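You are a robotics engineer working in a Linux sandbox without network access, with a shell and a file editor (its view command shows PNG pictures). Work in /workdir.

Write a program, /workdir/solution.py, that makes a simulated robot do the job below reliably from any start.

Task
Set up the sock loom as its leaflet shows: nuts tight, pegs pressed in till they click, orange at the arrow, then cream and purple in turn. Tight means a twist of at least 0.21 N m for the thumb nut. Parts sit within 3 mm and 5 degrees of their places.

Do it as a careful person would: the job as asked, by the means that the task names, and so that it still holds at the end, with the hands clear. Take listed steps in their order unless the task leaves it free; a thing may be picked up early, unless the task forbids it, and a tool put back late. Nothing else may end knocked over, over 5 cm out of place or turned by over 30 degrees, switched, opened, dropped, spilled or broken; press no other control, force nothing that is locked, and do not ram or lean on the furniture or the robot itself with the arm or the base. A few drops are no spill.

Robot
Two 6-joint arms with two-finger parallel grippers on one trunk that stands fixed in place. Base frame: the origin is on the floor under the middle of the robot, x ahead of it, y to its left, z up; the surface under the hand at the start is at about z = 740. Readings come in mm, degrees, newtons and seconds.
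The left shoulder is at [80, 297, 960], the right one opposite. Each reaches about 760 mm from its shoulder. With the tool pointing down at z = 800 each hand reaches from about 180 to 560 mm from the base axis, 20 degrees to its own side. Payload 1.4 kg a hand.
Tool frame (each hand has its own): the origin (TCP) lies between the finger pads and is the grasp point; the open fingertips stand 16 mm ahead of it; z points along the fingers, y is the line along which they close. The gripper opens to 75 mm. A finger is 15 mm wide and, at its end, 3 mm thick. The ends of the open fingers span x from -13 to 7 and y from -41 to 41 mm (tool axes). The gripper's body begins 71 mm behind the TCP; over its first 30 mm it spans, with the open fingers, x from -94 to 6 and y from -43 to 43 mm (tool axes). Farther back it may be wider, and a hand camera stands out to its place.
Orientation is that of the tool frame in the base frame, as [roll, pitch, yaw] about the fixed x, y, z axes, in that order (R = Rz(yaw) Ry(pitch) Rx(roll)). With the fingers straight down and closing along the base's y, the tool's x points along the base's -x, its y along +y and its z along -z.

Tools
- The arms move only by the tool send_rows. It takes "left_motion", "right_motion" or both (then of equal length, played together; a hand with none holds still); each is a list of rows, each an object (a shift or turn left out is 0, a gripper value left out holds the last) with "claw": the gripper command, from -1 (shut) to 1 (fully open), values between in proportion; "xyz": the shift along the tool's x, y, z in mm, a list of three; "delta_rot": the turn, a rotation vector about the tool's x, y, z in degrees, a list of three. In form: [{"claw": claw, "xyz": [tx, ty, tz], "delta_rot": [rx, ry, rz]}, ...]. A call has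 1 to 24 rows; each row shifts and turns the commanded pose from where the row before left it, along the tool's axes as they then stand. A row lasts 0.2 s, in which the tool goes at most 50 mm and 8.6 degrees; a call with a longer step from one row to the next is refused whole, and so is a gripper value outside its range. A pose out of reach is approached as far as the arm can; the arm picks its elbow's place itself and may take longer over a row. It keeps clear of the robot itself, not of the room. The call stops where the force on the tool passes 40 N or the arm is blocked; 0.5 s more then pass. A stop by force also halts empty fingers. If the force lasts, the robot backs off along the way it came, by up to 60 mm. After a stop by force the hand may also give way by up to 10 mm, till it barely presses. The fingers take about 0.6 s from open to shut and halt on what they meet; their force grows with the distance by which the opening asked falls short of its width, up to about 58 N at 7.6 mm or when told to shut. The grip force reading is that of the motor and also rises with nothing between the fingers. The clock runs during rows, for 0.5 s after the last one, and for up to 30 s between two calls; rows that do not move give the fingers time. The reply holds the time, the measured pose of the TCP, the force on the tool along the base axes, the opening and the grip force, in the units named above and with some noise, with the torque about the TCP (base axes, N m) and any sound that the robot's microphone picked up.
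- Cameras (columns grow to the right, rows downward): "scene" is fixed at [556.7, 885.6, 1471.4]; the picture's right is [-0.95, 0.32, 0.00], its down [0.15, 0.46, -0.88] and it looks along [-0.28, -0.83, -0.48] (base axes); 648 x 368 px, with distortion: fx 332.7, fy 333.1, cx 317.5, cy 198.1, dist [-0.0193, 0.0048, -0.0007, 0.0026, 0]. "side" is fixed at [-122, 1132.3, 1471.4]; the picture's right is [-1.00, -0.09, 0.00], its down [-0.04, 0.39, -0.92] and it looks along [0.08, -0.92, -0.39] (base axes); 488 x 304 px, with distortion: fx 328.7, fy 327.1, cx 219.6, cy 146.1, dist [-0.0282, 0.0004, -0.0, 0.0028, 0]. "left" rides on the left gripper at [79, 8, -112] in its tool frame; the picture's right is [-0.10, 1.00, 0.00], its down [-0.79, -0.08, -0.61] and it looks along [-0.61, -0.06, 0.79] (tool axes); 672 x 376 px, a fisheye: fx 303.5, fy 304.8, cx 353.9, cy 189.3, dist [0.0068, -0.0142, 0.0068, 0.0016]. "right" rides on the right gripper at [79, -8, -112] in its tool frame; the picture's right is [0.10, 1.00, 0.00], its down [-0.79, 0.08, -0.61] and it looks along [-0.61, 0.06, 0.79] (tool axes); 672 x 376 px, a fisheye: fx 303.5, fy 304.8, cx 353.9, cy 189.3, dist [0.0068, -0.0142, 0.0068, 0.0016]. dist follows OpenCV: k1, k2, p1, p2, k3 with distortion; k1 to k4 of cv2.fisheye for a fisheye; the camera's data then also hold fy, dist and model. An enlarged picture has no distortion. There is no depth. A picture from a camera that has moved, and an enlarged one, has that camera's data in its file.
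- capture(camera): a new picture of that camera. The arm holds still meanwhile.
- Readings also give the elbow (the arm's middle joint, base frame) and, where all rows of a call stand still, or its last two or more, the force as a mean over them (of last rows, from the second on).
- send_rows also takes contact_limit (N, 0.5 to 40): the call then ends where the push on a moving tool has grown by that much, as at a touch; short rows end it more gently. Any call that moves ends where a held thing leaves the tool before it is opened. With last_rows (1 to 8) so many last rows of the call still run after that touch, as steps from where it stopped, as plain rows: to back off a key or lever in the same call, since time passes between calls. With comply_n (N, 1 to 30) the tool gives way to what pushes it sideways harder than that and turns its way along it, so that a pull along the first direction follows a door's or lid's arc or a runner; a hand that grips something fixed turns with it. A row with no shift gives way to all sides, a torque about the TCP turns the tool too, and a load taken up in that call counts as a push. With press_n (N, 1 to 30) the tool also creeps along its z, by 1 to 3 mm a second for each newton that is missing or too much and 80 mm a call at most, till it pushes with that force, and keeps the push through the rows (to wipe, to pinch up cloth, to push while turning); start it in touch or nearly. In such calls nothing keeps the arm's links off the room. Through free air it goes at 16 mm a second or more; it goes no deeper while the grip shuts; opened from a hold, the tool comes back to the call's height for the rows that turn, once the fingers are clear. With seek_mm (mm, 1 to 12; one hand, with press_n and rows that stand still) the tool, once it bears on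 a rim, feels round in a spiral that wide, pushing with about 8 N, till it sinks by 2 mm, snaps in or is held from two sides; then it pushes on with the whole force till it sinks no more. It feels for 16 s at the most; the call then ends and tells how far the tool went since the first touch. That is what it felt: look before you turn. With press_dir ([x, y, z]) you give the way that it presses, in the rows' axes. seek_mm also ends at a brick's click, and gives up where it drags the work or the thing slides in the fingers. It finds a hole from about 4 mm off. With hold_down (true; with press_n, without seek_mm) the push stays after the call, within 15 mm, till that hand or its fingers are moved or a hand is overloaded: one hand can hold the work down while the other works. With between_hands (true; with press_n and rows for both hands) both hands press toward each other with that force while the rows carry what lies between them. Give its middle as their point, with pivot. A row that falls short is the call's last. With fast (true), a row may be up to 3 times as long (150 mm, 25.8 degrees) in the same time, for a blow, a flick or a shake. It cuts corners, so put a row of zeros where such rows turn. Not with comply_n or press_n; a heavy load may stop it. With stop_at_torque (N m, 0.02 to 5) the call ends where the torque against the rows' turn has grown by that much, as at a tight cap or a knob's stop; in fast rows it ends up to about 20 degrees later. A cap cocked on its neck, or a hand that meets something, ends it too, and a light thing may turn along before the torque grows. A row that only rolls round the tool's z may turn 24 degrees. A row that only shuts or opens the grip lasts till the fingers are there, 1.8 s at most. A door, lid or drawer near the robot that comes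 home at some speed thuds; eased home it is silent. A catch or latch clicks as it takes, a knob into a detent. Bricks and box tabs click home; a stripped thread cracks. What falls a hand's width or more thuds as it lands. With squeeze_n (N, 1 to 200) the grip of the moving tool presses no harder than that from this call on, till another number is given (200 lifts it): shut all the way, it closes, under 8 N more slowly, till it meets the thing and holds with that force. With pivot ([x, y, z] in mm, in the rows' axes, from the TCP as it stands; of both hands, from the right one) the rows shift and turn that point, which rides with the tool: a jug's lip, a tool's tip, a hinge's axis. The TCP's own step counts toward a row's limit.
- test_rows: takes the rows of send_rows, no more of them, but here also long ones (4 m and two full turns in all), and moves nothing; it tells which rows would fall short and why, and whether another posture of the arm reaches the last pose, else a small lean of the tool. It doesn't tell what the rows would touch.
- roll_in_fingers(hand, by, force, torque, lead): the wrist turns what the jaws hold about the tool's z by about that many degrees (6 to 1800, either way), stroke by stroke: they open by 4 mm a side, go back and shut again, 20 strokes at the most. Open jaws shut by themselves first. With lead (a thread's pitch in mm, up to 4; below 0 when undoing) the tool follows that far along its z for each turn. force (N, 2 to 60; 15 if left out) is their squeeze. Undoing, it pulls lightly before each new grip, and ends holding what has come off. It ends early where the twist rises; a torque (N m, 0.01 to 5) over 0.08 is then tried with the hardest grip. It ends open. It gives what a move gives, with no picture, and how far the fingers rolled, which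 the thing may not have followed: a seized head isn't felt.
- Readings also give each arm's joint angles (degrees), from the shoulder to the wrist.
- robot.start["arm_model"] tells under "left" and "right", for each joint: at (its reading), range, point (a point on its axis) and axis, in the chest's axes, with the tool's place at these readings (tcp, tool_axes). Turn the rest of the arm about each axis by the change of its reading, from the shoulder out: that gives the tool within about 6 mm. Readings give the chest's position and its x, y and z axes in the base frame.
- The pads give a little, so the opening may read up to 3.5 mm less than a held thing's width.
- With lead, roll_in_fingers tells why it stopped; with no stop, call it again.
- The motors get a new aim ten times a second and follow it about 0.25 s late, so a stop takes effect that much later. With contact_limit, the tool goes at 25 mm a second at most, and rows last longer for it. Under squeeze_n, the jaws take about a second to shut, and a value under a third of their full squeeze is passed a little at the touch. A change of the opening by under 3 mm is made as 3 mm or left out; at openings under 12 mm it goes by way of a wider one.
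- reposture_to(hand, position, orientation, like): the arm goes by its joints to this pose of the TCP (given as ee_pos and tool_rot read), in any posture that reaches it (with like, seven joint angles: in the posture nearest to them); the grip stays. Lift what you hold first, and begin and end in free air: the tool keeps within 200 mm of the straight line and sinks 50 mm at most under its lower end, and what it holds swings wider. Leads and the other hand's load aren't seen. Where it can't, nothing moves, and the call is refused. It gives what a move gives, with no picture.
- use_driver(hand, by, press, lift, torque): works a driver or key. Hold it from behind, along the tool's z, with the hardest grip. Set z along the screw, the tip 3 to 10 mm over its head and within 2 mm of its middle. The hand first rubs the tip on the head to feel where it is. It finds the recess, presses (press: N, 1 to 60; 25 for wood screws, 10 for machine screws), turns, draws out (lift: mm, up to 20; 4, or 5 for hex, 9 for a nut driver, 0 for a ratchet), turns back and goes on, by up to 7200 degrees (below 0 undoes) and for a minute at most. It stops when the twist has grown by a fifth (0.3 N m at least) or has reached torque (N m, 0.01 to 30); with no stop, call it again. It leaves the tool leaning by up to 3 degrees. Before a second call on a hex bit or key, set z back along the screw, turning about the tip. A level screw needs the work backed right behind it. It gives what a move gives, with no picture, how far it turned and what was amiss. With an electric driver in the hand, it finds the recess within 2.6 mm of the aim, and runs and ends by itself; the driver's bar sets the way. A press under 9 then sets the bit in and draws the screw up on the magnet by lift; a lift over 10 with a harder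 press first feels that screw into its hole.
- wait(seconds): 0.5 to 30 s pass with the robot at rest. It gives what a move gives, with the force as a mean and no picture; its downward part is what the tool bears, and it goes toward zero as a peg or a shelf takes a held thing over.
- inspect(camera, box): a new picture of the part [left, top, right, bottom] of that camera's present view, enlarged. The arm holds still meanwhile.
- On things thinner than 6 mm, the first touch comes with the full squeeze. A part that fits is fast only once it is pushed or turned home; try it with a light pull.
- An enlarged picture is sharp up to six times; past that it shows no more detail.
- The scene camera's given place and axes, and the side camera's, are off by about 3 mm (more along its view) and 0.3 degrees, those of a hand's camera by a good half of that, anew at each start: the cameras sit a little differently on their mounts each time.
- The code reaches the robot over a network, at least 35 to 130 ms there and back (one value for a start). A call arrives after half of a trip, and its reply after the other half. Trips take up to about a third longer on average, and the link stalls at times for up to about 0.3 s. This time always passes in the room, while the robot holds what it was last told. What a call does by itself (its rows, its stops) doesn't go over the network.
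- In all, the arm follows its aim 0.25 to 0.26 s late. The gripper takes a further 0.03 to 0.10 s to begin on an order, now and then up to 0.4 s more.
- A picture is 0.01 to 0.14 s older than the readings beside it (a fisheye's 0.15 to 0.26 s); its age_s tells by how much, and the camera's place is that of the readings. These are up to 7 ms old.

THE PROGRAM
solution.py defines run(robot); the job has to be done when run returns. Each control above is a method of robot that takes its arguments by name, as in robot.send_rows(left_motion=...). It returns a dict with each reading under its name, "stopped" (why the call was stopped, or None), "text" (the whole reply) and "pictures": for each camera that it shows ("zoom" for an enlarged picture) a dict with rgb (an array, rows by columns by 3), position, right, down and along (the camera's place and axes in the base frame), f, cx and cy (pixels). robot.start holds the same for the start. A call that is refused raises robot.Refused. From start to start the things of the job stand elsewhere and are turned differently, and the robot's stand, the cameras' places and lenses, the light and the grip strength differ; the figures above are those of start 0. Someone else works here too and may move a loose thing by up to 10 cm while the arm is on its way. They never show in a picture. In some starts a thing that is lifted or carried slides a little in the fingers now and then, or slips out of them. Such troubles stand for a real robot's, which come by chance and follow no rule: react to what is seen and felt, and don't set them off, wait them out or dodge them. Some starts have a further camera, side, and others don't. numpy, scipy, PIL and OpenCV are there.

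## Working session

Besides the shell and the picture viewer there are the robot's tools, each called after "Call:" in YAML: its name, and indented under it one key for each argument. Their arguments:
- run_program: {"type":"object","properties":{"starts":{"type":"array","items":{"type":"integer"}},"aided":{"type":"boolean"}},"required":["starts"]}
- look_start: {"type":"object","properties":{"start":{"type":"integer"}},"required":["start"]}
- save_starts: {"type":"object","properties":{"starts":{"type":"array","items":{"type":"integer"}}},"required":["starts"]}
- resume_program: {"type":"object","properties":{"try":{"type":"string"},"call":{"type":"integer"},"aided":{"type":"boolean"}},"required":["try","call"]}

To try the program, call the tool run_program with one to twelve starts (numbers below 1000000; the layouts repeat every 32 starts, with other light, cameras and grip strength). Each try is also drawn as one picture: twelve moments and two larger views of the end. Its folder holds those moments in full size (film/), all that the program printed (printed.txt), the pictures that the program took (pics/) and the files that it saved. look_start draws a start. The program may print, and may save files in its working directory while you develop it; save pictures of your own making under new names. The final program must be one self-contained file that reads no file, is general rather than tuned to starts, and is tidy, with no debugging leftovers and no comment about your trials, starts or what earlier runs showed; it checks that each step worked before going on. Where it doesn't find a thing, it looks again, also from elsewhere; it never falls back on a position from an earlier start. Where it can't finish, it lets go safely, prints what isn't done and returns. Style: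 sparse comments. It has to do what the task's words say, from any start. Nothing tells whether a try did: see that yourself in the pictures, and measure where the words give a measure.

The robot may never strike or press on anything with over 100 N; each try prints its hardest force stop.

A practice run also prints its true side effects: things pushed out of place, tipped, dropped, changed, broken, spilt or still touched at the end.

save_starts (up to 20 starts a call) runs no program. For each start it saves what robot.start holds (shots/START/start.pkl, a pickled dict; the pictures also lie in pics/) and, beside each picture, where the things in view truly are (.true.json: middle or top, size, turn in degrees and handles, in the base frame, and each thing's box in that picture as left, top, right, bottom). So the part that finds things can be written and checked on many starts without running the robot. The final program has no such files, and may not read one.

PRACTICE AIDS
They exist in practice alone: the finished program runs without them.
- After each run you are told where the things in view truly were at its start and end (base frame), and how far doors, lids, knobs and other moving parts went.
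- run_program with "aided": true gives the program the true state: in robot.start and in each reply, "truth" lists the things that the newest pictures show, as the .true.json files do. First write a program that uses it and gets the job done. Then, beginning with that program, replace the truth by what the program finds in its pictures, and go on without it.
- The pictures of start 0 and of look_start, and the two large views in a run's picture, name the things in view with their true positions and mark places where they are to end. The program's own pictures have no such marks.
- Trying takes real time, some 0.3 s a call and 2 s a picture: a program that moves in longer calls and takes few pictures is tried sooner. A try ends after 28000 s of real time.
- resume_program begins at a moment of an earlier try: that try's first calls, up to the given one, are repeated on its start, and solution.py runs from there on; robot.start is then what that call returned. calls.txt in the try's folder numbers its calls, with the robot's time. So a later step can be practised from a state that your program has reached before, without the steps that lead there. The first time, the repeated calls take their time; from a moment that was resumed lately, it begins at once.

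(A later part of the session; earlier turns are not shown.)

```bash
cd /workdir && cat src/e_arm.py
```

```text
# ---------------------------------------------------------------- arms

BAND = np.array([0.45, 1.2, 1.05, 0.9, 1.0, 0.8])
LAG = np.array([0.42, 0.07, 0.05, 0.06, 0.17, 0.12])
STIFFNESS = np.array([80.0, 80, 80, 10, 10, 10])
JITTER = np.array([0.1, 0.13, 0.13, 0.13, 0.15, 0.15])
SLOP = np.array([0.07, 0.05, 0.05, 0.08, 0.12, 0.15])
SUBSETS = np.array([[k >> j & 1 for j in range(6)] for k in range(1, 64)], bool)
WIDE = (170, 20, 540, 300)
CLEAR_FIT = 0.7
PARK = np.array([-25.0, -8, 100, 72, 90, 0])


def to_rows(p, R, goals):
    """Rows through the goal poses, and where they end; the robot rounds rows, so each makes up for the one before."""
    rows = []
    for goal_p, goal_R in zip(*goals):
        shift, turn = np.round((goal_p - p) @ R, 1), np.round(np.degrees(logm(R.T @ goal_R)), 2)
        p, R = p + R @ shift, R @ expm(np.radians(turn))
        rows.append({'xyz': shift.tolist(), 'delta_rot': turn.tolist()})
    return rows, (p, R)


class Arm:
    """One arm: learns its own errors from pictures, and leads each joint's command by its friction band."""

    def __init__(self, robot, hand, things, backdrop):
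        self.robot, self.hand, self.things, self.backdrop = robot, hand, things, backdrop
        self.errors, self.cov = np.zeros(len(ERROR_SD)), np.diag(ERROR_SD ** 2)
        self.slop = np.zeros(6)
        self.edge = np.array([-BAND, BAND]) * (1 + LAG)
        self.mount = camera_mount(hand)
        self.cmd, self.held, self.heard, self.tint = None, None, '', np.zeros(2)
        self.daring = 0.0
        self.read(robot.start, True)

    def listen(self, reply):
        self.heard += ' '.join(line for line in reply['text'].split('\n') if 'heard' in line)
        return reply

    def read(self, reply, halted=False):
        h = self.hand
        q = ik(h, np.array(reply[h + '_ee_pos']), Rotation.from_euler('xyz', reply[h + '_tool_rot'], degrees=True).as_matrix())
        coarse = np.delete(np.array(reply[h + '_joint angles'], float), 2)
        self.motor = q if np.all(np.abs(q - coarse) < 0.5) else coarse
        if halted:
            self.cmd, self.aim = self.motor, fk(h, self.motor)
        self.q = self.motor + LAG * np.clip(self.motor - self.cmd, -BAND, BAND)
        self.opening, self.twist, self.clock = reply[h + '_width'], reply[h + '_torque'][2], reply['time_s']
        self.listen(reply)

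    def pose(self, q=None):
        return true_pose(self.hand, (self.q if q is None else q) + self.slop, self.errors)

    def joints(self, p, R):
        q = np.broadcast_to(self.q, np.shape(p)[:-1] + (6,))
        for _ in range(5):
            (true_p, true_R), (read_p, read_R) = self.pose(q), fk(self.hand, q)
            turn = read_R @ np.swapaxes(true_R, -1, -2)
            q = ik(self.hand, read_p + apply(turn, p - true_p), turn @ R)
        return q

    def base(self):
        return foot(self.hand) + self.errors[ORIGIN] - LOOM_GUESS

    def margin(self, q):
        return np.minimum((q - Q_LO) * [1, 1, 0.5, 1, 1, 1], Q_HI - q).min(-1)

    def clearance(self, p, R, opening=None):
        P = place(p, R, hand_points(self.opening if opening is None else opening))
        trunk = box_gap(P - self.base() + foot(self.hand), TRUNK)
        return np.min([box_gap(P, GROUND), self.backdrop.gap(P) - 2, trunk - 4, bead_gap(P, self.things)], 0).min(-1)

    def leeway(self, q, opening):
        """How far the hand, as the joints read it, is from where the robot shuns its own plate."""
        p, R = fk(self.hand, q)
        gap, near = np.full(len(q), 40.0), p[:, 0] < 350
        P = place(p[near], R[near], hand_points(np.broadcast_to(opening, len(q))[near]))
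        gap[near] = box_gap(P, TRUNK + [0, 9, -12, 12, 12]).min(-1)
        return gap

    def load_clearance(self, p, R):
        if self.held is None:
            return np.full(np.shape(p)[:-1], np.inf)
        spheres = self.held.beads()
        P = place(p, R, spheres[:, :3])
        return (np.min([box_gap(P, GROUND), self.backdrop.gap(P), bead_gap(P, self.things)], 0) - spheres[:, 3]).min(-1)

    # -- moving

    def sync(self):
        """Makes the commanded pose the measured one, unless the robot refuses that."""
        p, R = fk(self.hand, self.motor)
        angles = Rotation.from_matrix(R).as_euler('xyz', degrees=True)
        with contextlib.suppress(self.robot.Refused):
            reply = self.robot.reposture_to(hand=self.hand, position=p.tolist(), orientation=angles.tolist())
            self.cmd, self.aim = self.motor, (p, R)
            self.read(reply)

    def play(self, commands, rest=3, claw=None, learn=False, slack=7, **options):
        commands = np.vstack([self.cmd, commands])
        fine, before = [], self.q
        for a, b in zip(commands, commands[1:]):
            P, R = fk(self.hand, np.linspace(a, b, 9))
            shift, turn = norm(np.diff(P, axis=0), axis=1), np.degrees(norm(logm(R[1:] @ R[:-1].transpose(0, 2, 1)), axis=1))
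            pace = max(8 * shift.max() / (30 if self.held else 42), turn.max(), np.abs(b - a).max() / 12)
            fine += list(np.linspace(a, b, int(pace) + 2)[1:])
        fine = np.array(fine + [commands[-1]] * rest)
        for part in np.split(fine, range(24, len(fine), 24)):
            rows, aim = to_rows(*self.aim, fk(self.hand, part))
            if claw is not None:
                rows[0]['claw'], claw = float(np.clip(claw / 37.5 - 1, -1, 1)), None
            reply = self.robot.send_rows(**{self.hand + '_motion': rows}, **options)
            self.cmd, self.aim = part[-1], aim
            self.read(reply, bool(reply['stopped']))
            if reply['stopped'] or 'out of reach' in reply['text']:
                self.sync()
                raise Trouble(reply['stopped'] or 'the pose is out of reach')
        lead, moved = self.cmd - self.q, self.q - before
        if np.abs(lead).max() > slack:
            self.sync()
            raise Trouble('the arm fell short of its aim')
        for edge, way in zip(self.edge, (-1, 1)):
            free = (moved * way > 0.25) & (lead * way > 0.4 * BAND) & (lead * way < 2 * BAND)
            edge += 0.3 * learn * free * (lead - edge)

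    def follow(self, path, strain=0.0, **options):
        lead, last, commands = np.clip(self.cmd - self.q, *1.3 * self.edge), self.q, []
        for q, extra in zip(path, np.broadcast_to(strain, np.shape(path))):
            moving = np.abs(q - last) > 0.15
            lead = np.where(moving, np.where(q > last, self.edge[1], self.edge[0]), lead)
            last = np.where(moving, q, last)
            commands.append(np.clip(last + lead + extra, Q_LO - [0, 0, 3, 0, 0, 0], Q_HI))
        self.play(commands, learn=not np.any(strain), **options)

    def line(self, p, R=None, step=15, **options):
        p0, R0 = self.pose()
        turn = np.zeros(3) if R is None else logm(R0.T @ R)
        count = int(max(norm(p - p0) / step, np.degrees(norm(turn)) / 6)) + 1
        t = np.arange(1, count + 1)[:, None] / count
        self.follow(self.joints(p0 + (p - p0) * t, R0 @ expm(turn * t)), **options)

    def raised(self, q, height):
        p, R = self.pose(q)
        up = self.joints(p + height * UP, R)
        return up if self.margin(up) > 0 else q - np.array([0, 1, 0, -0.4, 0, 0]) * height / 7

    def travel(self, goal, **options):
        """Goes to these joint angles on the lowest way that keeps the hand and its load clear."""
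        def room(path):
            p, R = self.pose(path)
            return np.min([self.clearance(p, R), self.load_clearance(p, R), self.leeway(path, self.opening) + 6], 0)

        best, t = None, np.linspace(0, 1, 16)[:, None]
        ends = np.minimum(room(np.array([self.q, goal])), 14)
        for first, second in ((0, 0), (25, 0), (0, 25), (25, 25), (60, 25), (25, 60), (60, 60), (110, 110), (170, 170)):
            way = [self.q, self.raised(self.q, first), self.raised(goal, second), goal]
            path = np.vstack([a + (b - a) * t for a, b in zip(way, way[1:])])
            wanted = np.minimum(14, (ends - 2 + 0.8 * norm(path[:, None] - [self.q, goal], axis=2)).min(1))
            spare = (room(path) - wanted).min()
            if best is None or spare > best[0]:
                best = spare, [q for q, used in zip(way[1:], (first, second, True)) if used]
            if spare > 0:
                break
        self.follow(best[1], **options)

    def miss(self, p, R, point):
        now_p, now_R = self.pose()
        return np.r_[p + R @ point - now_p - now_R @ point, np.degrees(logm(R @ now_R.T))]

    def settle(self, p, R, point=np.zeros(3), tol=0.8, weights=(1, 1, 1, 0.4, 0.4, 0.4), tries=6):
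        """Nudges as few joints as will do until the tool's point is within tol of its goal."""
        weights = np.array(weights, float)
        for _ in range(tries):
            miss = self.miss(p, R, point) * weights
            if norm(miss[:3]) < tol and norm(miss[3:]) < 1.5 * tol:
                break
            P, A = self.pose(self.q + 0.1 * np.eye(7, 6, -1))
            P = P + A @ point
            J = np.hstack([P[1:] - P[0], np.degrees(logm(A[1:] @ A[0].T))]).T * 10 * weights[:, None]
            B = J * SUBSETS[:, None]
            back = B.transpose(0, 2, 1)
            steps = apply(np.linalg.inv(back @ B + 0.01 * np.eye(6)), back @ miss)
            lead = self.cmd - self.q
            taut = lead * np.sign(steps) > 0.55 * BAND
            scatter = ((B * (JITTER * np.where(taut, 1.0, 1.5))[:, None]) ** 2).sum((1, 2))
            cost = ((miss - steps @ J.T) ** 2).sum(1) + scatter
            k = cost.argmin()
            if cost[k] > miss @ miss:
                break
            edge = np.where(steps[k] > 0, self.edge[1], self.edge[0])
            edge = np.where(taut[k], np.where(np.abs(steps[k]) < 0.6, lead, (lead + edge) / 2), edge).clip(*1.3 * self.edge)
            count = int(np.abs(J @ steps[k])[:3].max() / 6) + 1
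            t = np.arange(1, count + 1)[:, None] / count
            self.play(np.where(SUBSETS[k], self.q + edge + steps[k] * t, self.cmd), rest=2, learn=True)
        return self.miss(p, R, point)

    def strain(self, point, force, torque=np.zeros(3)):
        """How far the commands must lead the joints for the tool's point to bear this force and torque."""
        p, R, pivots, axes, _ = chain(self.hand, self.motor)
        moments = [a @ (np.cross(p + R @ point - at, force) / 1000 + torque) for at, a in zip(pivots, axes)]
        return np.degrees(np.array(moments) / STIFFNESS)

    def push(self, point, force, sway=0.0):
        """Presses the tool's point down, if asked with a torque that goes once round to rock what it holds."""
        def with_friction(lead):
            return lead + np.clip(lead / 0.5, -1, 1) * BAND

        torques = rot('z', np.arange(0, 361, 45)) @ [sway, 0, 0] if sway else []
        rocking = [with_friction(self.strain(point, np.zeros(3), torque)) for torque in torques] + [np.zeros(6)]
        self.play(self.motor + with_friction(self.strain(point, -force * UP)) + rocking, rest=2, slack=40)

    def rise(self, height, step=6):
        self.line(self.pose()[0] + height * UP, step=step)

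    def grip(self, opening, squeeze=200):
        self.play([self.cmd], rest=1, claw=opening, squeeze_n=squeeze)

    def draws_out(self):
        """Lifts the held thing off the loom by stages. The loom lies loose: where it comes along, the hand goes back down."""
        for _ in range(6):
            if self.tip()[2] > (RAIL_Z if self.held.kind == 'peg' else STUD_Z) - 3:
                break
            before, (p, R) = self.look(), self.pose()
            P = self.tip() * [1, 1, 0] + np.stack(grid(range(-50, 51), range(-50, 51), [RAIL_Z]), -1)
            P = P[over_loom(P, 4) & before.sees(P) & ~hidden(before, P, [self.held.carried(p, R)], 5)]
            with contextlib.suppress(Trouble):
                self.line(p + 8 * UP, R, step=2)
            old, new = (cv2.GaussianBlur(view.slopes(), (0, 0), 2) for view in (before, self.picture(WIDE)))
            misfit = [np.abs(sample(new, before.project(P - z * UP)) - sample(old, before.project(P))).sum() for z in range(12)]
            if np.argmin(misfit) < 3:
                self.line(p, R, step=2)
                return False
        self.rise(18, step=3)
        return True

    def tip(self):
        p, R = self.pose()
        return p + R @ self.held.foot()

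    def upright(self, R):
        """The orientation nearest to R in which the held thing's axis is vertical."""
        axis = R @ self.held.R[:, 2]
        return expm(unit(np.cross(axis, UP) + 1e-9) * np.arccos(min(axis[2], 1.0))) @ R

    # -- looking

    def picture(self, box):
        reply = self.listen(self.robot.inspect(camera=self.hand, box=[int(v) for v in box]))
        return View(reply['pictures']['zoom'], self.mount, self.opening)

    def look(self):
        view = self.picture(WIDE)
        self.locate(view)
        self.tint = view.balance(self.tint)
        return view

    def zoom(self, points, pad=12):
        """An enlarged view of these points of the scene, placed as the last look placed the arm."""
        p, R = self.pose()
        lens = self.robot.start['pictures'][self.hand]
        X = ((points - p) @ R - self.mount[0]) @ self.mount[1]
        off = norm(X[:, :2], axis=1, keepdims=True) + 1e-9
        uv = X[:, :2] / off * np.arctan2(off, X[:, 2:]) * lens['f'] + [lens['cx'], lens['cy']]
        half = np.maximum(np.ptp(uv, axis=0) / 2 + pad * lens['f'] / X[:, 2].min(), (50, 40))
        middle = (uv.min(0) + uv.max(0)) / 2
        box = np.clip(np.r_[middle - half, middle + half], 0, lens['rgb'].shape[1::-1] * 2)
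        view = self.picture(box.astype(int))
        view.pos, view.axes = p + R @ self.mount[0], R @ self.mount[1]
        view.balance(self.tint)
        return view

    def measure(self, swings=(0,), depth_sd=0.2, view=None):
        """Finds how the held thing lies in the fingers, trying it swung by these angles about the closing line."""
        (p, R), held = self.pose(), self.held
        guesses = [held]
        if len(swings) > 1 and held.kind == 'peg':
            guesses += [held.moved(held.p, expm(np.cross(held.R[:, 2], [0, side, 0])) @ held.R) for side in (-0.12, 0.12)]
        elif len(swings) > 1:
            guesses += [held.moved(held.p - drop * R[2] * [1, 0, 1], held.R) for drop in (4, 8)]
        guesses = [guess.swung(swing).carried(p, R) for swing in swings for guess in guesses]
        view = view or self.zoom(np.vstack([guess.beads()[:, :3] for guess in guesses]), 14)
        sight = unit(held.p - self.mount[0])
        shifts = R @ (2 * np.eye(3) + (depth_sd - 2) * np.outer(sight, sight))
        turns = R * ((4, 12, 4) if held.kind == 'peg' else (2, 4, 2))
        fits = [trace(view, guess, shifts, turns, (5, 3, 1.5, 0.8, 0.5, 0.4)) for guess in guesses]
        found = max(fits, key=lambda t: t.score - 0.1 * norm(t.R[:, 2] - R @ held.R[:, 2]))
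        if found.score > CLEAR_FIT:
            self.held = found.within(p, R)
        return found.score

    def locate(self, view):
        """Places the view by the kit's holes and corrects the arm's errors with it (iterated Kalman update)."""
        count = len(self.errors)
        prior = np.r_[self.errors, np.zeros(6)]
        cov = np.diag(np.r_[np.zeros(count), SLOP ** 2])
        cov[:count, :count] = self.cov + np.diag(BOARD_DRIFT ** 2)

        def linearise(x):
            X = x + 0.01 * np.eye(count + 7, count + 6, -1)
            p, R = true_pose(self.hand, self.q + X[:, count:], X[:, :count])
            pos, axes = p + R @ self.mount[0], R @ self.mount[1]
            view.pos, view.axes = pos[0], axes[0]
            return np.hstack([pos[1:] - pos[0], logm(axes[1:] @ axes[0].T)]).T / 0.01

        G, x = linearise(prior), prior
        spots, post = dark_spots(view), G @ cov @ G.T
        score, pairs = match_holes(view, 2 * post, spots)
        if len(spots) >= 5 and 2 * len(pairs) < len(spots):
            shoved = cov + np.diag(np.r_[40 * BOARD_DRIFT, np.zeros(6)] ** 2)
            other = match_holes(view, G @ shoved @ G.T, spots)
            if other[0] > score + 15 and len(other[1]) >= 5:
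                cov, (score, pairs) = shoved, other
        seen, holes = np.array(pairs if score > 12 else [], int).reshape(-1, 2).T
        for reach in (0, 0, 0, 0, 4, 2.5, 1.2, 0.8):
            J, r = hole_misfit(view, spots[seen, :2], HOLES[holes])
            Je, re = edge_misfit(view, post, reach) if reach else (J[:0], r[:0])
            C, d, step = G @ cov @ G.T, G @ (x - prior), np.zeros(6)
            for width in (2 * reach, reach, reach / 2, 0):
                weight = 1 / (1 + ((re - Je @ step) / max(width, 0.6)) ** 2) ** 2
                A, b = J.T @ J + Je.T * weight @ Je, J.T @ r + Je.T * weight @ re
                pull = np.linalg.solve(np.eye(6) + A @ C, b + A @ d)
                step = C @ pull - d
            x, gain = prior + cov @ G.T @ pull, np.linalg.solve(np.eye(6) + A @ C, A)
            post, shrink = C - C @ gain @ C, cov @ G.T @ gain @ G @ cov
            G = linearise(x)
        view.holes, view.edges, view.cov = len(holes), int(weight.sum()), post
        self.errors, self.slop, self.cov = x[:count], x[count:], (cov - (shrink + shrink.T) / 2)[:count, :count]

    def align_camera(self, views):
        """Finds where the camera sits on its mount from the outline of the open fingers, which all views share."""
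        edges = np.median([view.slopes() / (view.slopes() + 0.1) for view in views], 0).astype(np.float32)
        side = np.vstack([np.linspace(a, b, 8)[1:-1] for a, b in zip(FINGER_OUTLINE, FINGER_OUTLINE[1:])]) + [0, self.opening / 2, 0]
        points, view, shift = np.vstack([side, side * [1, -1, 1]]), views[0], np.zeros(3)
        view.pos, view.axes = self.mount
        for step in (1.2, 0.4, 0.12):
            trials = shift + step * np.stack(grid(*[range(-4, 5)] * 3), -1)
            shift = trials[sample(edges, view.project(points - trials[:, None])).mean(1).argmax()]
        self.mount = self.mount[0] + shift, self.mount[1]
        self.errors[AT_TOOL] -= shift

    def viewpoint(self, target, distance, rng):
        yaw, lean, side = grid(np.arange(-135, 136, 15), np.arange(-24, 49, 8), (-30, -15, 0, 15, 30))
        R = tool(yaw, lean, side)
        sight = unit([-0.3, 0, 1])
        p = target - R @ (self.mount[0] + distance * sight)
        q = self.joints(p, R)
        slant = np.degrees(np.arccos(-(R @ sight)[:, 2]))
        cost = slant + 0.1 * np.abs(q - self.q).max(1) + 0.2 * np.abs(side) + rng.uniform(0, 5, len(q))
        order = [k for k in np.argsort(cost) if self.margin(q[k]) > 4][:150]
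        clear = np.nonzero(self.clearance(p[order], R[order]) > 16)[0] if order else []
        return q[order[clear[0]]] if len(clear) else None

    def calibrate(self):
        s = SIDE[self.hand]
        views = []
        for x, y in ((-70, 190), (-70, 110), (-130, 220), (-30, 260), (-130, 120)):
            self.line(np.array([x, s * y, 950.0]), tool(0, 10), step=40)
            views.append(self.look())
            if views[-1].holes >= 7:
                break
        else:
            raise Trouble('the loom is not to be seen')
        for (x, y, z), yaw, lean, side in (((-40, 130, 880), -40, 25, 0), ((-70, 260, 870), 10, 10, 15), ((-10, 240, 870), 60, 30, -10)):
            q = self.joints(np.array([x, s * y, z], float), tool(s * yaw, lean, s * side))
            self.travel(np.clip(q, Q_LO + [0, 0, 15, 3, 3, 3], Q_HI - 3))
            views.append(self.look())
        self.align_camera(views)
```

```bash
cd /workdir && cat src/f_plan.py
```

```text
# ---------------------------------------------------------------- planning

LEANS = np.arange(-45.0, 66, 5)
PEG_LEANS = np.arange(-5.0, 51, 5)
PEG_PAD = np.array([0.0, 0, 9])
HOVER, HOVER_OPENING = 34.0, 48.0
WALLS = np.array([edge for box in RACKS + RAILS[:1] + [MAT] for edge in list(rim(*box))[::3]
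                  if min(floor_at(edge[:3] - 2 * edge[3:] + d * np.cross(UP, edge[3:])) for d in (-12, 12)) == box[4]
                  and floor_at(edge[:3] + 3 * edge[3:]) < box[4] - 10 and on_table(edge[:3], 20)])
Grasp = namedtuple('Grasp', 'p R flush opening width dip by_head cost')


def penalty(value, bad, good, slack=0.0):
    return np.where(value < bad - slack, np.inf, 10 * (np.maximum(good - value, 0) / (good - bad)) ** 2)


def effort(arm, p, R, opening, lifts=(4, 12, 26), stretch=1.3, target=None):
    """The cost of lowering the hand to each of these poses; endless where it is out of reach, blocked or pinches a bystander."""
    cost, gap, opening = np.full(len(p), np.inf), np.full(len(p), np.inf), np.broadcast_to(opening, len(p))
    ok = np.nonzero(norm((p - apply(R, TCP) - arm.base())[:, :2], axis=1) < 620)[0]
    if len(ok):
        q, high = arm.joints(p[ok], R[ok]), arm.joints(p[ok] + HOVER * UP, R[ok])
        margin = np.minimum(arm.margin(q), arm.margin(high) + 3)
        cost[ok] = np.maximum(penalty(margin, 2, 12), stretch * penalty(q[:, 2], 36, 82, 3 + 2 * arm.daring))
        ok, q, high = (v[np.isfinite(cost[ok])] for v in (ok, q, high))
        gap[ok] = np.minimum(arm.leeway(q, opening[ok]), arm.leeway(high, np.maximum(opening[ok], HOVER_OPENING)))
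        ok = ok[opening[ok] < 40]
        bystanders = [t for t in arm.things if t.standing() and t is not target]
        gap[ok] = np.minimum(gap[ok], bead_gap(place(p[ok], R[ok], FINGER[::2] * [1, 0, 1]), bystanders, STUDS[:0]).min(-1))
    for lift in (None,) + lifts:
        ok = np.nonzero(np.isfinite(cost) & (gap > 0.3 - arm.daring))[0]
        for k in np.split(ok, range(150, len(ok), 150)) if len(ok) else ():
            found = arm.clearance(p[k] + (lift or 0) * UP, R[k], opening[k])
            gap[k] = np.minimum(gap[k], 3.5 + 2 * found if lift is None else found)
    return cost + penalty(gap, 0.3, 4.5, arm.daring)


def pad_point(lean, height, shift=0.0):
    """The spot on the pads that lies this high above the fingertips' lowest corner."""
    x = np.interp(lean, (-45, 0, 45), (-6, -0.5, 1.9)) + shift
    a = np.radians(lean)
    return np.stack([x, 0 * x, 16 - (height - np.where(lean > 0, 6 - x, x + 7) * np.abs(np.sin(a))) / np.cos(a)], -1)


def swing(held):
    """The lean of the tool at which the held peg hangs straight down."""
    return np.degrees(np.arctan2(-held.R[0, 2], -held.R[2, 2]))


def grasps(thing, direct):
    """Ways to take the thing: those from which it can be fitted, or all. It turns flush with the pads as they shut."""
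    frame, centre, around, twists = thing.R, thing.p, range(-180, 180, 15), (-35, -20, 0, 20, 35)
    if thing.standing():
        rows = [grid([0], around, [0], PEG_LEANS, [0], (23, 31), [8], [0], [13.3])]
    elif thing.kind == 'peg':
        across = unit(np.cross(thing.R[:, 2], UP))
        frame = np.array([-thing.R[:, 2], across, np.cross(across, thing.R[:, 2])]).T
        rows = [grid([0], (0, 180), [0], LEANS, (-10, 0, 10), (20, 27), (5.8, 4.4), [0], [13.3])]
        if not direct:
            rows += [grid([along], [yaw], twists, LEANS[1::2], (-18, 0, 18), (19, 26, 38), (6, 4.4), [0], [10.5])
                     for along, yaw in ((16, 0), (21, 180))]
            rows += [grid([19.8], (90, -90), (-8, 0, 8), LEANS, [0], (59, 67), (6, 4.4), (-3, 0, 3), [51.2])]
    elif thing.kind == 'bridge':
        centre = thing.at(0, 0, -6)
        rows = [grid((-6, 4, 14, 24), (0, 180), [0], LEANS, [0], (51, 60), (4.5, 3), [0], [42.6])]
        if not direct:
            rows += [grid((-10, 5, 20, 35, 50), (0, 180), twists, LEANS[1::2], [0], (51, 60, 75), (4.5, 3), [0], [42.6]),
                     grid((-10, 20, 50), (0, 180), twists, LEANS[1::2], (-9, 9), (51, 60, 72), (7, 5.5), [0], [42.6])]
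    else:
        centre = thing.at(0, 0, -5)
        rows = [grid([0], around, [0], LEANS[4:-2], [0], (36, 45), [6.5], [0], [26.8])]
    rows = np.hstack(rows)
    skew, opening, width = np.radians(np.abs(rows[2])), rows[5], rows[8]
    along, yaw, twist, lean, side, opening, height, shift, width = rows[:, opening > width / np.cos(skew) + 16 * np.tan(skew) + 4]
    slope = np.abs(np.sin(np.radians(side)))
    R, flush = frame @ tool(yaw + twist, lean, side), frame @ tool(yaw, lean, side * (thing.kind == 'peg'))
    pad = pad_point(lean, height - opening / 2 * slope, shift)
    if thing.standing():
        pad[:] = PEG_PAD
    cost = ((lean - 10) / 25) ** 2 + 0.25 * np.abs(side) + 1.5 * (np.minimum(height.max(), 6) - height).clip(0) + (twist / 12) ** 2
    p = centre + along[:, None] * frame[:, 0] - apply(R, pad)
    return Grasp(p, R, flush, opening, width, (opening - width) / 2 * slope, width == 13.3, cost + 0.4 * np.abs(shift))


def some(grasp, which):
    return Grasp(*(values[which] for values in grasp))


def apart(grasp, p, R):
    """How unlike the pose each grasp is; 1 is about 10 mm or 10 degrees."""
    return norm(grasp.p - p, axis=-1) / 10 + norm(grasp.R - R, axis=(-2, -1)) * 4


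def in_hand(thing, grasp):
    turn = grasp.R @ grasp.flush.T
    middle = grasp.p + grasp.R @ PEG_PAD
    return thing.moved(middle + turn @ (thing.p - middle), turn @ thing.R).within(grasp.p, grasp.R)


def lever(R, head):
    """How far a peg held by its head stands out sideways from the wrist."""
    return norm(apply(R, TCP + head + 74 * UP)[..., :2], axis=-1)


def insertions(arm, holes, head, leans):
    """Costs and yaws, by hole and lean, of pressing in a peg held by its head; a long lever strains the wrist."""
    k, lean, off = grid(range(len(holes)), leans, range(-60, 61, 12))
    hole = np.array(holes)[k.astype(int)]
    yaw = heading(hole - arm.base()) + off
    R = tool(yaw, lean)
    cost = effort(arm, hole - PEG_COLLAR * UP - apply(R, head), R, 25, (0, 14)) + (lever(R, head) / 55) ** 2 + (off / 40) ** 2
    cost, yaw = (v.reshape(len(holes), len(leans), -1) for v in (cost + penalty(lean, -12, 10), yaw))
    return cost.min(2), np.take_along_axis(yaw, cost.argmin(2)[..., None], 2)[..., 0]


def swipe_costs(costs):
    """Costs by lean where the lean comes from a swipe, and so is some degrees off."""
    padded = np.pad(costs, 1, constant_values=np.inf)
    return costs + 0.5 * np.minimum(np.maximum(padded[:-2], padded[2:]) - np.minimum(costs, 99), 12).clip(0)


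def seated(colour, spot):
    if colour == 'brown':
        return Thing('bridge', colour, spot - 14 * UP, rot('z', -90 * np.sign(spot[1])))
    return Thing('nut', colour, spot + 7.5 * UP, np.eye(3)) if colour == 'brass' else peg_in(spot, colour)


def seatings(colour, stud):
    """Poses in which a bridge or nut is set onto a stud. A bridge goes in with its near edge first, which also saves reach."""
    thing = seated(colour, stud)
    if thing.kind == 'bridge':
        return [(thing.p + 1.5 * UP, rot('y', -4) @ thing.R)]
    return [(thing.p, rot('z', yaw)) for yaw in range(0, 360, 30)]


def fitter(arm, colour, places):
    """Gives the function that tells the cost of getting a thing from each grasp into the best of these places."""
    def rigid(thing, grasp):
        costs = []
        for p, R in (seating for stud in places for seating in seatings(colour, stud)):
            turn = R @ thing.R.T
            costs.append(effort(arm, p + (grasp.p - thing.p) @ turn.T, turn @ grasp.R, grasp.opening, (4, 14)))
        return np.min(costs, 0)

    def swung(thing, grasp):
        way = -thing.R[:, 2] @ grasp.R
        b = np.degrees(np.arctan2(way[:, 0], way[:, 2]))
        as_is = np.interp(b, PEG_LEANS, by_lean.clip(0, 999), 999, 999)
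        swiped = (swipe_costs(by_lean) + 4 + (np.abs(b[:, None] - PEG_LEANS) / 50) ** 2).min(1)
        return np.minimum(np.where(as_is < 99, as_is, np.inf), swiped + penalty(np.minimum(b + 100, 112 - b), 0, 30))

    if colour not in PEG_COLOURS:
        return rigid
    by_lean = insertions(arm, places, PEG_PAD, PEG_LEANS)[0].min(0)
    return swung


def strokes(arm, top):
    """The longest run of hand poses in which the arm can turn a nut clockwise, and the pads' spot on it."""
    best, yaws = (0, None, None), heading(top - arm.base()) + np.arange(110, -111, -10)
    for lean in range(0, 41, 5):
        R, pad = tool(yaws, lean), pad_point(lean, 6.5)
        fine = np.r_[False, effort(arm, top - 5 * UP - R @ pad, R, 42, (4,), 0.7) < 6, False]
        for start, end in np.nonzero(np.diff(fine))[0].reshape(-1, 2):
            merit = min(end - start - 1, 18) * (1 - lean / 70)
            if merit > best[0]:
                best = merit, R[start:end], pad
    return best


def plan_swipe(arm, goal):
    """A path on which a wall swings the lightly held peg towards the goal lean; returns it with the swing it gives."""
    b = swing(arm.held)
    s = np.sign(goal - b)
    k, lean = grid(range(len(WALLS)), np.arange(-60, 66, 5))
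    first, last = s * (lean - b), np.maximum(s * (lean - goal), -22)
    k, lean, first, last = (v[(first < 56) & (first > last + 2) & (first > -10)] for v in (k.astype(int), lean, first, last))
    tip, out = WALLS[k, :3] - 8 * UP, WALLS[k, 3:]
    R = tool(heading(-s * out), lean)

    def hand(angle, pick=slice(None)):
        a = np.radians(angle)[:, None]
        off = np.where(a > 0, 4 * np.cos(a), 4 / np.cos(a) - 7 * np.tan(a))
        return tip[pick] + (off - PEG_TIP * np.sin(a)) * out[pick] - PEG_TIP * np.cos(a) * UP - R[pick] @ arm.held.p

    room = np.min([bead_gap(tip + d * out + 0.6 * d * UP, arm.things) for d in (4, 16, 28)], 0)
    cost = penalty(room, 9, 16) + (first.clip(30) - 30) ** 2 / 120 + 0.25 * (last - s * (lean - goal)) + (last.clip(None, 0) / 14) ** 2
    cost += 3 * (tip[:, 2] < MAT_Z) + norm(tip - arm.pose()[0], axis=1) / 150
    for p in (hand(first) + 7 * out, hand(last), hand((first + last) / 2)):
        ok = np.isfinite(cost)
        cost[ok] += effort(arm, p[ok], R[ok], 26, (0,)) / 2
    if not np.isfinite(cost).any():
        raise Trouble('no wall is in reach to swing the peg against')
    k = cost.argmin()
    angles = np.linspace(first[k], last[k], int((first[k] - last[k]) / 5) + 2)
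    return hand(angles, k), R[k], out[k], lean[k] - s * last[k] - b


def resting(held, by_head):
    """An orientation of the tool for laying the thing down, and the thing's pose in the hand once it lies."""
    if held.kind != 'peg':
        return held.R.T, held
    if abs(held.R[1, 2]) > 0.7:
        return tool(0, 20), held
    b = swing(held)
    way = 1 if b < 5 else -1
    lean = b + 90 * way
    if by_head:
        lean = np.clip(15, *sorted((lean, b + 45 * way)))
    return tool(0, lean), held.swung(lean - 90 * way - b)


def rests(arm, held, by_head, opening):
    """Free spots on the mat where the arm can lay down what it holds: costs, hand poses and the thing as it lies."""
    R, held = resting(held, by_head)
    spots = np.hstack([grid(range(-175, -79, 24), range(-216, 217, 27), [MAT_Z]), grid((-150, -100, -50, 0), (-375, 375), [MAT_Z])]).T
    k, yaw = grid(range(len(spots)), range(0, 360, 20))
    R = rot('z', yaw) @ R
    p = spots[k.astype(int)] - apply(R, held.middle())
    spheres = held.beads()
    P = place(p, R, spheres[:, :3])
    lift = np.maximum(MAT_Z + 0.3 - (P[..., 2] - spheres[:, 3]).min(1), MAT_Z + 0.8 - place(p, R, hand_points(opening))[..., 2].min(1))
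    p, P = p + lift[:, None] * UP, P + lift[:, None, None] * UP
    room = (np.minimum(box_gap(P, GROUND[2:]), bead_gap(P, arm.things)) - spheres[:, 3]).min(1)
    room = np.minimum(room, np.minimum(P[..., 0].min(1) - MAT[0], MAT[3] - np.abs(P[..., 1]).max(1)))
    cost = penalty(room, 5, 20) / 2
    ok = np.isfinite(cost)
    cost[ok] += effort(arm, p[ok], R[ok], opening)
    return cost, p, R, held
```

```bash
cd /workdir && sed -n 1,330p src/g_job.py
```

```text
# ---------------------------------------------------------------- the job

PEG_HOLES = np.vstack([RAIL_HOLES, (0, 119, RAIL_Z), (0, -119, RAIL_Z)])
PLACES = {'brown': STUDS, 'brass': STUDS, 'orange': PEG_HOLES[[0]], 'purple': PEG_HOLES[[2, 4, 6, 7, 9, 11, 13]],
          'cream': PEG_HOLES[[1, 3, 5, 8, 10, 12, 14, 15]]}
NAMES = {'brown': 'bridge', 'brass': 'thumb nut', 'orange': 'orange peg', 'purple': 'purple peg', 'cream': 'cream peg'}
STROKE_STEP = 7.5
TIME_LIMIT = 8000.0
END_ON = -36.0  # the swing at which a held peg hides behind its head
NUT_TOP = RAIL_Z + 15
TIGHT = 0.38  # N m over the free-running twist, with a margin for the joints' friction


def part(hole):
    """Which part a peg hole is in: 0 for the rails, 1 or -1 for a bridge."""
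    return int(np.sign(hole[1])) if abs(hole[0]) < 10 else 0


def nearest(places, point):
    return min(places, key=lambda place: norm((place - point)[:2]))


def in_loom(peg):
    tip = peg.foot()
    return peg.standing() and norm((nearest(PEG_HOLES, tip) - tip)[:2]) < 9 and tip[2] < RAIL_Z


def fenced_in(thing):
    """Whether the fitted pegs would stand between the robot and this thing."""
    return thing.p[0] > -50 and abs(thing.p[1]) < 150


class Job:
    def __init__(self, robot):
        self.things = [peg_in(hole, None, 0.0) for hole in RACK_HOLES]
        self.backdrop = Backdrop()
        self.arms = [Arm(robot, hand, self.things, self.backdrop) for hand in SIDE]
        self.arm = self.arms[1]
        self.rng = np.random.default_rng(0)
        self.failed, self.tight, self.presses, self.unclicked = [], [], [], []
        self.grasp, self.relays, self.fitters = None, 0, {}

    def use(self, arm):
        if arm is not self.arm:
            self.arm.travel(PARK)
            self.arm, arm.cov = arm, arm.cov + np.diag(4 * BOARD_DRIFT) ** 2

    def loose(self, colour):
        return [t for t in self.things if t.colour == colour and not t.fixed]

    def open_places(self, colour):
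        fitted = [t.p for t in self.things if t.fixed and t.colour == colour]
        return [place for place in PLACES[colour] if all(norm((place - p)[:2]) > 6 for p in fitted)]

    def places_for(self, thing):
        """Pegs that look alike click either in the rails or in a bridge, so each tries the rails first."""
        places = self.open_places(thing.colour)
        if thing.kind != 'peg':
            return places
        untried = [hole for hole in places if part(hole) not in thing.refused] or places
        return [hole for hole in untried if not part(hole)] or untried

    def lying(self):
        return [t for t in self.things if not t.fixed and not t.standing()]

    def beside(self, others, gap):
        """Other things that lie this near to these."""
        return [t for t in self.lying() if t not in others and self.open_places(t.colour) and any(overlap(t, other) > -gap for other in others)]

    def fix(self, thing):
        thing.fixed = True
        self.things.append(thing)

    def forget(self, gone):
        self.things[:] = [t for t in self.things if t not in gone]

    # -- knowing where things are

    def observe(self):
        view = self.arm.look()
        if norm(np.sqrt(np.diag(view.cov)[:3])) < 8:
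            if view.holes:
                self.backdrop.note(view)
            self.note_standing(view)
            self.note_lying(view)
        return view

    def note_standing(self, view):
        sites = [(hole, None) for hole in RACK_HOLES] + [(hole, c) for c in PEG_COLOURS for hole in self.open_places(c)]
        for hole, due in sites:
            if unit(view.pos - hole)[2] < 0.6 or not view.sees(hole + lathe((0, 7))).all():
                continue
            there = [t for t in self.things if t.standing() and norm((t.p - hole)[:2]) < 5]
            if hole_shade(view, hole, np.eye(3), 4.2) < 0.6:
                self.forget(there)
            elif view.sees(hole + 44 * UP) and (there or due):
                peg = standing_peg(view, hole)
                if due and peg.colour == due:
                    peg = max((fit(view, peg_in(hole + z * UP, due), (1, 1, 2), (2, 2, 2), (2.5, 1.5, 1, 0.8)) for z in (0, 6)),
                              key=lambda t: t.score)
                if peg.score > max([t.score for t in there], default=0.7) and due in (None, peg.colour):
                    peg.refused = sum((t.refused for t in there), ())
                    self.forget(there)
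                    self.things.append(peg)

    def note_lying(self, view):
        lying = self.lying()
        shown = {t: view.sees(t.beads()[:, :3]).mean() * (unit(view.pos - t.p)[2] > 0.6) for t in lying}
        raised = [t for t in self.things if t not in lying and not 0 < t.score < 0.45]
        if self.arm.held:
            raised.append(self.arm.held.carried(*self.arm.pose()))
        screens = view.project(np.vstack([STUDS] + [t.beads()[:, :3] for t in raised if t.colour]))

        def screened(thing, reach):
            return norm(screens - view.project(thing.middle()), axis=1).min() < reach * view.scale(thing.middle())

        missing = [t for t in lying if shown[t] == 1 and not screened(t, 25)]
        for thing in lying_things(view, [t for t in lying if shown[t] > 0.7], self.backdrop):
            mirage = hidden(view, thing.beads()[:, :3], [t for t in raised if t.colour in (None, thing.colour)], 1).mean() > 0.4
            if mirage or screened(thing, 7) or any(overlap(t, thing) > 5 for t in raised if t.fixed):
                continue
            rivals = [t for t in self.things if t in lying and overlap(t, thing) > 5]
            same = [t.trust for t in rivals if alike(t, thing)]
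            missing = [t for t in missing if t not in rivals]
            if same or all(thing.score > t.score - 0.05 or shown[t] == 1 and norm(t.middle() - thing.middle()) > 7 for t in rivals):
                thing.trust = min(3, 1 + max(same, default=0))
                thing.refused = sum((t.refused for t in rivals if t.colour == thing.colour), ())
                self.forget(rivals)
                self.things.append(thing)
        for thing in missing:
            thing.trust -= 1 if coloured(view, thing) > 0.6 else 3
        self.forget([t for t in missing if t.trust < 1])

    def scan(self, targets, distance=310):
        views = []
        for target in targets:
            patch = target + np.stack(grid((-55, 0, 55), (-55, 0, 55), [0]), -1)
            if views and np.any([v.sees(patch) & (unit(v.pos - patch)[:, 2] > 0.8) for v in views], 0).all():
                continue
            arms = sorted(self.arms, key=lambda arm: norm((arm.base() - target)[:2]) - 170 * (arm is self.arm))
            for arm, away in itertools.product(arms, (distance, 0.8 * distance)):
                q = arm.viewpoint(target, away, self.rng)
                if q is not None:
                    self.use(arm)
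                    arm.travel(q)
                    views.append(self.observe())
                    break
        return views

    def survey(self, side, distance=310):
        self.scan([np.array([x, side * y, 757.0]) + self.rng.uniform(-1, 1, 3) * [310 - distance, 310 - distance, 0] / 2
                   for y in (400, 290, 180, 60) for x in (-165, -50, 75)], distance)

    def search(self, near):
        offsets = [(0, 0, 0), (-75, -75, 0), (75, -75, 0), (75, 75, 0), (-75, 75, 0)]
        self.scan(np.clip(near + np.array(offsets), (-190, -440, 757), (110, 410, 757)), 280)

    def confirm(self, thing):
        """Takes a second look at something seen only once, and forgets it unless it shows again."""
        self.scan([thing.middle()], 260)
        self.forget([t for t in self.lying() if t.doubtful() and overlap(t, thing) > 5])

    # -- choosing

    def fitting(self, arm, thing):
        key = arm.hand, thing.colour, thing.refused
        if key not in self.fitters:
            self.fitters[key] = fitter(arm, thing.colour, self.places_for(thing))
        return self.fitters[key]

    def choose(self, arm, thing, direct, like=None, limit=np.inf):
        """The cheapest grasp from which the thing can be fitted directly, or else just moved."""
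        grasp = grasps(thing, direct)
        grasp = some(grasp, grasp.cost < limit)
        failures = sum(np.exp(-(apart(grasp, p, R) / 2) ** 2) for hand, p, R in self.failed if hand == arm.hand)
        cost = grasp.cost + np.where(failures < 1.7 + arm.daring / 2, 7 * failures, np.inf)
        cost = cost + effort(arm, grasp.p, grasp.R, grasp.opening, target=thing)
        if thing.kind == 'peg' and in_loom(thing):
            cost = cost + (lever(grasp.R, PEG_PAD) / 35) ** 2
        elif direct and np.isfinite(cost).any():
            ok = np.argsort(cost)[:min(np.isfinite(cost).sum(), 250)]
            cost, rest = np.full(len(cost), np.inf), cost[ok] + self.fitting(arm, thing)(thing, some(grasp, ok))
            cost[ok] = rest
        stay = 0 if like is None else 4 * apart(grasp, like.p, like.R)
        return some(grasp._replace(cost=cost), (cost + stay).argmin())

    def best_rest(self, arm, held, grasp):
        """Where to lay the thing down so that one of the arms can fit it from there."""
        cost, p, R, lying = rests(arm, held, grasp.by_head, grasp.opening)
        middle = np.mean([other.base()[1] for other in self.arms])
        best = np.inf, None, None, None
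        for k in np.argsort(cost + 2.5 * self.rng.gumbel(size=len(cost)))[:50]:
            if cost[k] < best[0]:
                there = lying.carried(p[k], R[k])
                onward = min(self.choose(other, there, True, limit=1.5).cost for other in self.arms)
                total = cost[k] + min(onward, 60 + abs(there.p[1] - middle) / 20)
                best = min(best, (total, p[k], R[k], lying), key=lambda option: option[0])
        return best

    def plan(self, things, to_fit):
        """A good way to take one of these things: the arm, the thing, the grasp and whether it is fitted from that."""
        def rank(way):
            grasp, arm, thing = way
            return grasp.cost + (arm is not self.arm) - 5 * min(thing.score, 0.8) - 5 * bool(thing.refused) + 3 * thing.doubtful()

        self.fitters.clear()
        for grasp, arm, thing in sorted([(self.choose(arm, t, to_fit), arm, t) for t in things for arm in self.arms], key=rank):
            cost, direct = grasp.cost, to_fit
            for carrier in self.arms if to_fit and cost > 22 and not in_loom(thing) else ():
                carry = self.choose(carrier, thing, False)
                if carry.cost + 12 < cost:
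                    total = carry.cost + self.best_rest(carrier, in_hand(thing, carry), carry)[0] + 6 + 5 * self.relays
                    if total < cost:
                        cost, grasp, arm, direct = total, carry, carrier, False
            if np.isfinite(cost):
                return arm, thing, grasp, direct
        return None

    def advance(self, colour):
        """Fits one thing of this colour, brings one to where it can be fitted from, or clears the way for one."""
        things = [t for t in self.loose(colour) if in_loom(t)] or self.loose(colour)
        seats = [seated(colour, spot) for spot in self.open_places(colour)]
        blockers = self.beside(seats, 2) or [t for t in self.lying() if colour in PEG_COLOURS and fenced_in(t) and self.open_places(t.colour)]
        for daring, choice in ((0, blockers), (1.5, blockers), (0, things), (1.5, things), (0, self.beside(things + seats, 20)), (3, things)):
            for arm in self.arms:
                arm.daring = max(daring, min(3, self.relays // 2 * 1.5))
            way = self.plan(choice, choice is things)
            if way:
                break
        else:
            self.forget([t for t in things if not t.standing()])
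            self.failed.clear()
            raise Trouble('no %s can be taken' % NAMES[colour])
        arm, thing, grasp, direct = way
        if thing.doubtful():
            return self.confirm(thing)
        arm.daring += 0.7
        self.take(arm, thing, grasp, direct)
        self.relays = self.relays + 1 if choice is things and not direct else 0
        if in_loom(thing):
            arm.heard = ''
            arm.grip(0)
            if self.seat(nearest(PEG_HOLES, thing.p)):
                return
        else:
            arm.rise(14, step=4)
            arm.rise(16)
        if not direct:
            self.lay()
        elif thing.kind == 'peg':
            self.fit_peg()
        else:
            self.fit_on_stud()

    # -- handling

    def take(self, arm, thing, grasp, direct):
        self.use(arm)
        arm.sync()
        for _ in range(4):
            self.grasp = grasp
            if abs(arm.opening - max(grasp.opening, HOVER_OPENING)) > 3:
                arm.grip(max(grasp.opening, HOVER_OPENING))
            arm.travel(arm.joints(grasp.p + HOVER * UP, grasp.R))
            self.observe()
            near = [t for t in self.loose(thing.colour) if norm(t.middle() - thing.middle()) < 25 and in_loom(t) == in_loom(thing)]
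            if near:
                thing = min(near, key=lambda t: norm(t.middle() - thing.middle()))
            if not near or thing.doubtful():
                self.forget([thing] * (not near))
                raise Trouble('the %s is not where it was' % NAMES[thing.colour])
            grasp = self.choose(arm, thing, direct, grasp)
            if not np.isfinite(grasp.cost):
                raise Trouble('the %s cannot be taken as planned' % NAMES[thing.colour])
            if apart(grasp, self.grasp.p, self.grasp.R) < 1.6:
                break
        else:
            raise Trouble('no steady plan for the grasp')
        self.grasp = grasp
        arm.line(grasp.p + 17 * UP, grasp.R, step=8, claw=grasp.opening)
        arm.settle(grasp.p + 17 * UP, grasp.R, PEG_PAD, tol=1.0, tries=3)
        arm.line(grasp.p + 0.7 * UP, grasp.R, step=2.5)
        if norm(arm.settle(grasp.p, grasp.R, PEG_PAD, tol=0.9, tries=3)[:3]) > 4:
            raise Trouble('the fingers do not get down')
        p, R = arm.pose()
        p = p - grasp.dip * UP
        if grasp.dip > 1:  # tilted fingers scoop the thing towards the lower one
            arm.line(p - 1.5 * grasp.dip * np.sign(R[2, 1]) * R[:, 1], R, step=2)
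            arm.grip(grasp.width + 7)
        arm.grip(0, 18)
        if abs(arm.opening - grasp.width) > 1.7:
            raise Trouble('the fingers did not shut on the %s' % NAMES[thing.colour])
        self.forget([thing])
        arm.held = in_hand(thing, grasp._replace(p=p, R=R))

    def check_load(self, depth_sd=0.2):
        arm = self.arm
        swings = range(-45, 46, 15) if arm.held.kind == 'peg' else (-14, 0, 14)
        if arm.measure(depth_sd=depth_sd) < 0.85 and arm.measure(swings, 2.0) < CLEAR_FIT:
            raise Trouble('the %s is not to be made out in the fingers' % NAMES[arm.held.colour])

    def release(self, opening):
        self.arm.held = None
        self.arm.grip(opening)
        self.arm.rise(HOVER)

    def lay(self):
        arm = self.arm
        cost, p, R, lying = self.best_rest(arm, arm.held, self.grasp)
        if not np.isfinite(cost):
            raise Trouble('there is no room to lay it down')
        turn = logm(arm.held.R @ lying.R.T)
        path = np.array([p + R @ (lying.foot() - lying.moved(lying.p, expm(turn * t) @ lying.R).foot()) for t in np.linspace(1, 0, 10)])
        arm.travel(arm.joints(path[0] + 20 * UP, R))
        self.observe()
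        arm.line(path[0] + 8 * UP, R, step=6)
        if norm(turn) > 0.03:
            arm.grip(0, 8)
        arm.line(path[0] + UP, R, step=2.5)
        arm.follow(arm.joints(path + 0.7 * UP, np.broadcast_to(R, (len(path), 3, 3))))
        self.things.append(lying.carried(*arm.pose()))
        self.release(self.grasp.opening)
        self.observe()

    def swipe(self, goal):
        arm = self.arm
        path, R, out, gain = plan_swipe(arm, goal)
        arm.travel(arm.joints(path[0] + 7 * out + 16 * UP, R))
        self.observe()
        arm.grip(0, 5)
```

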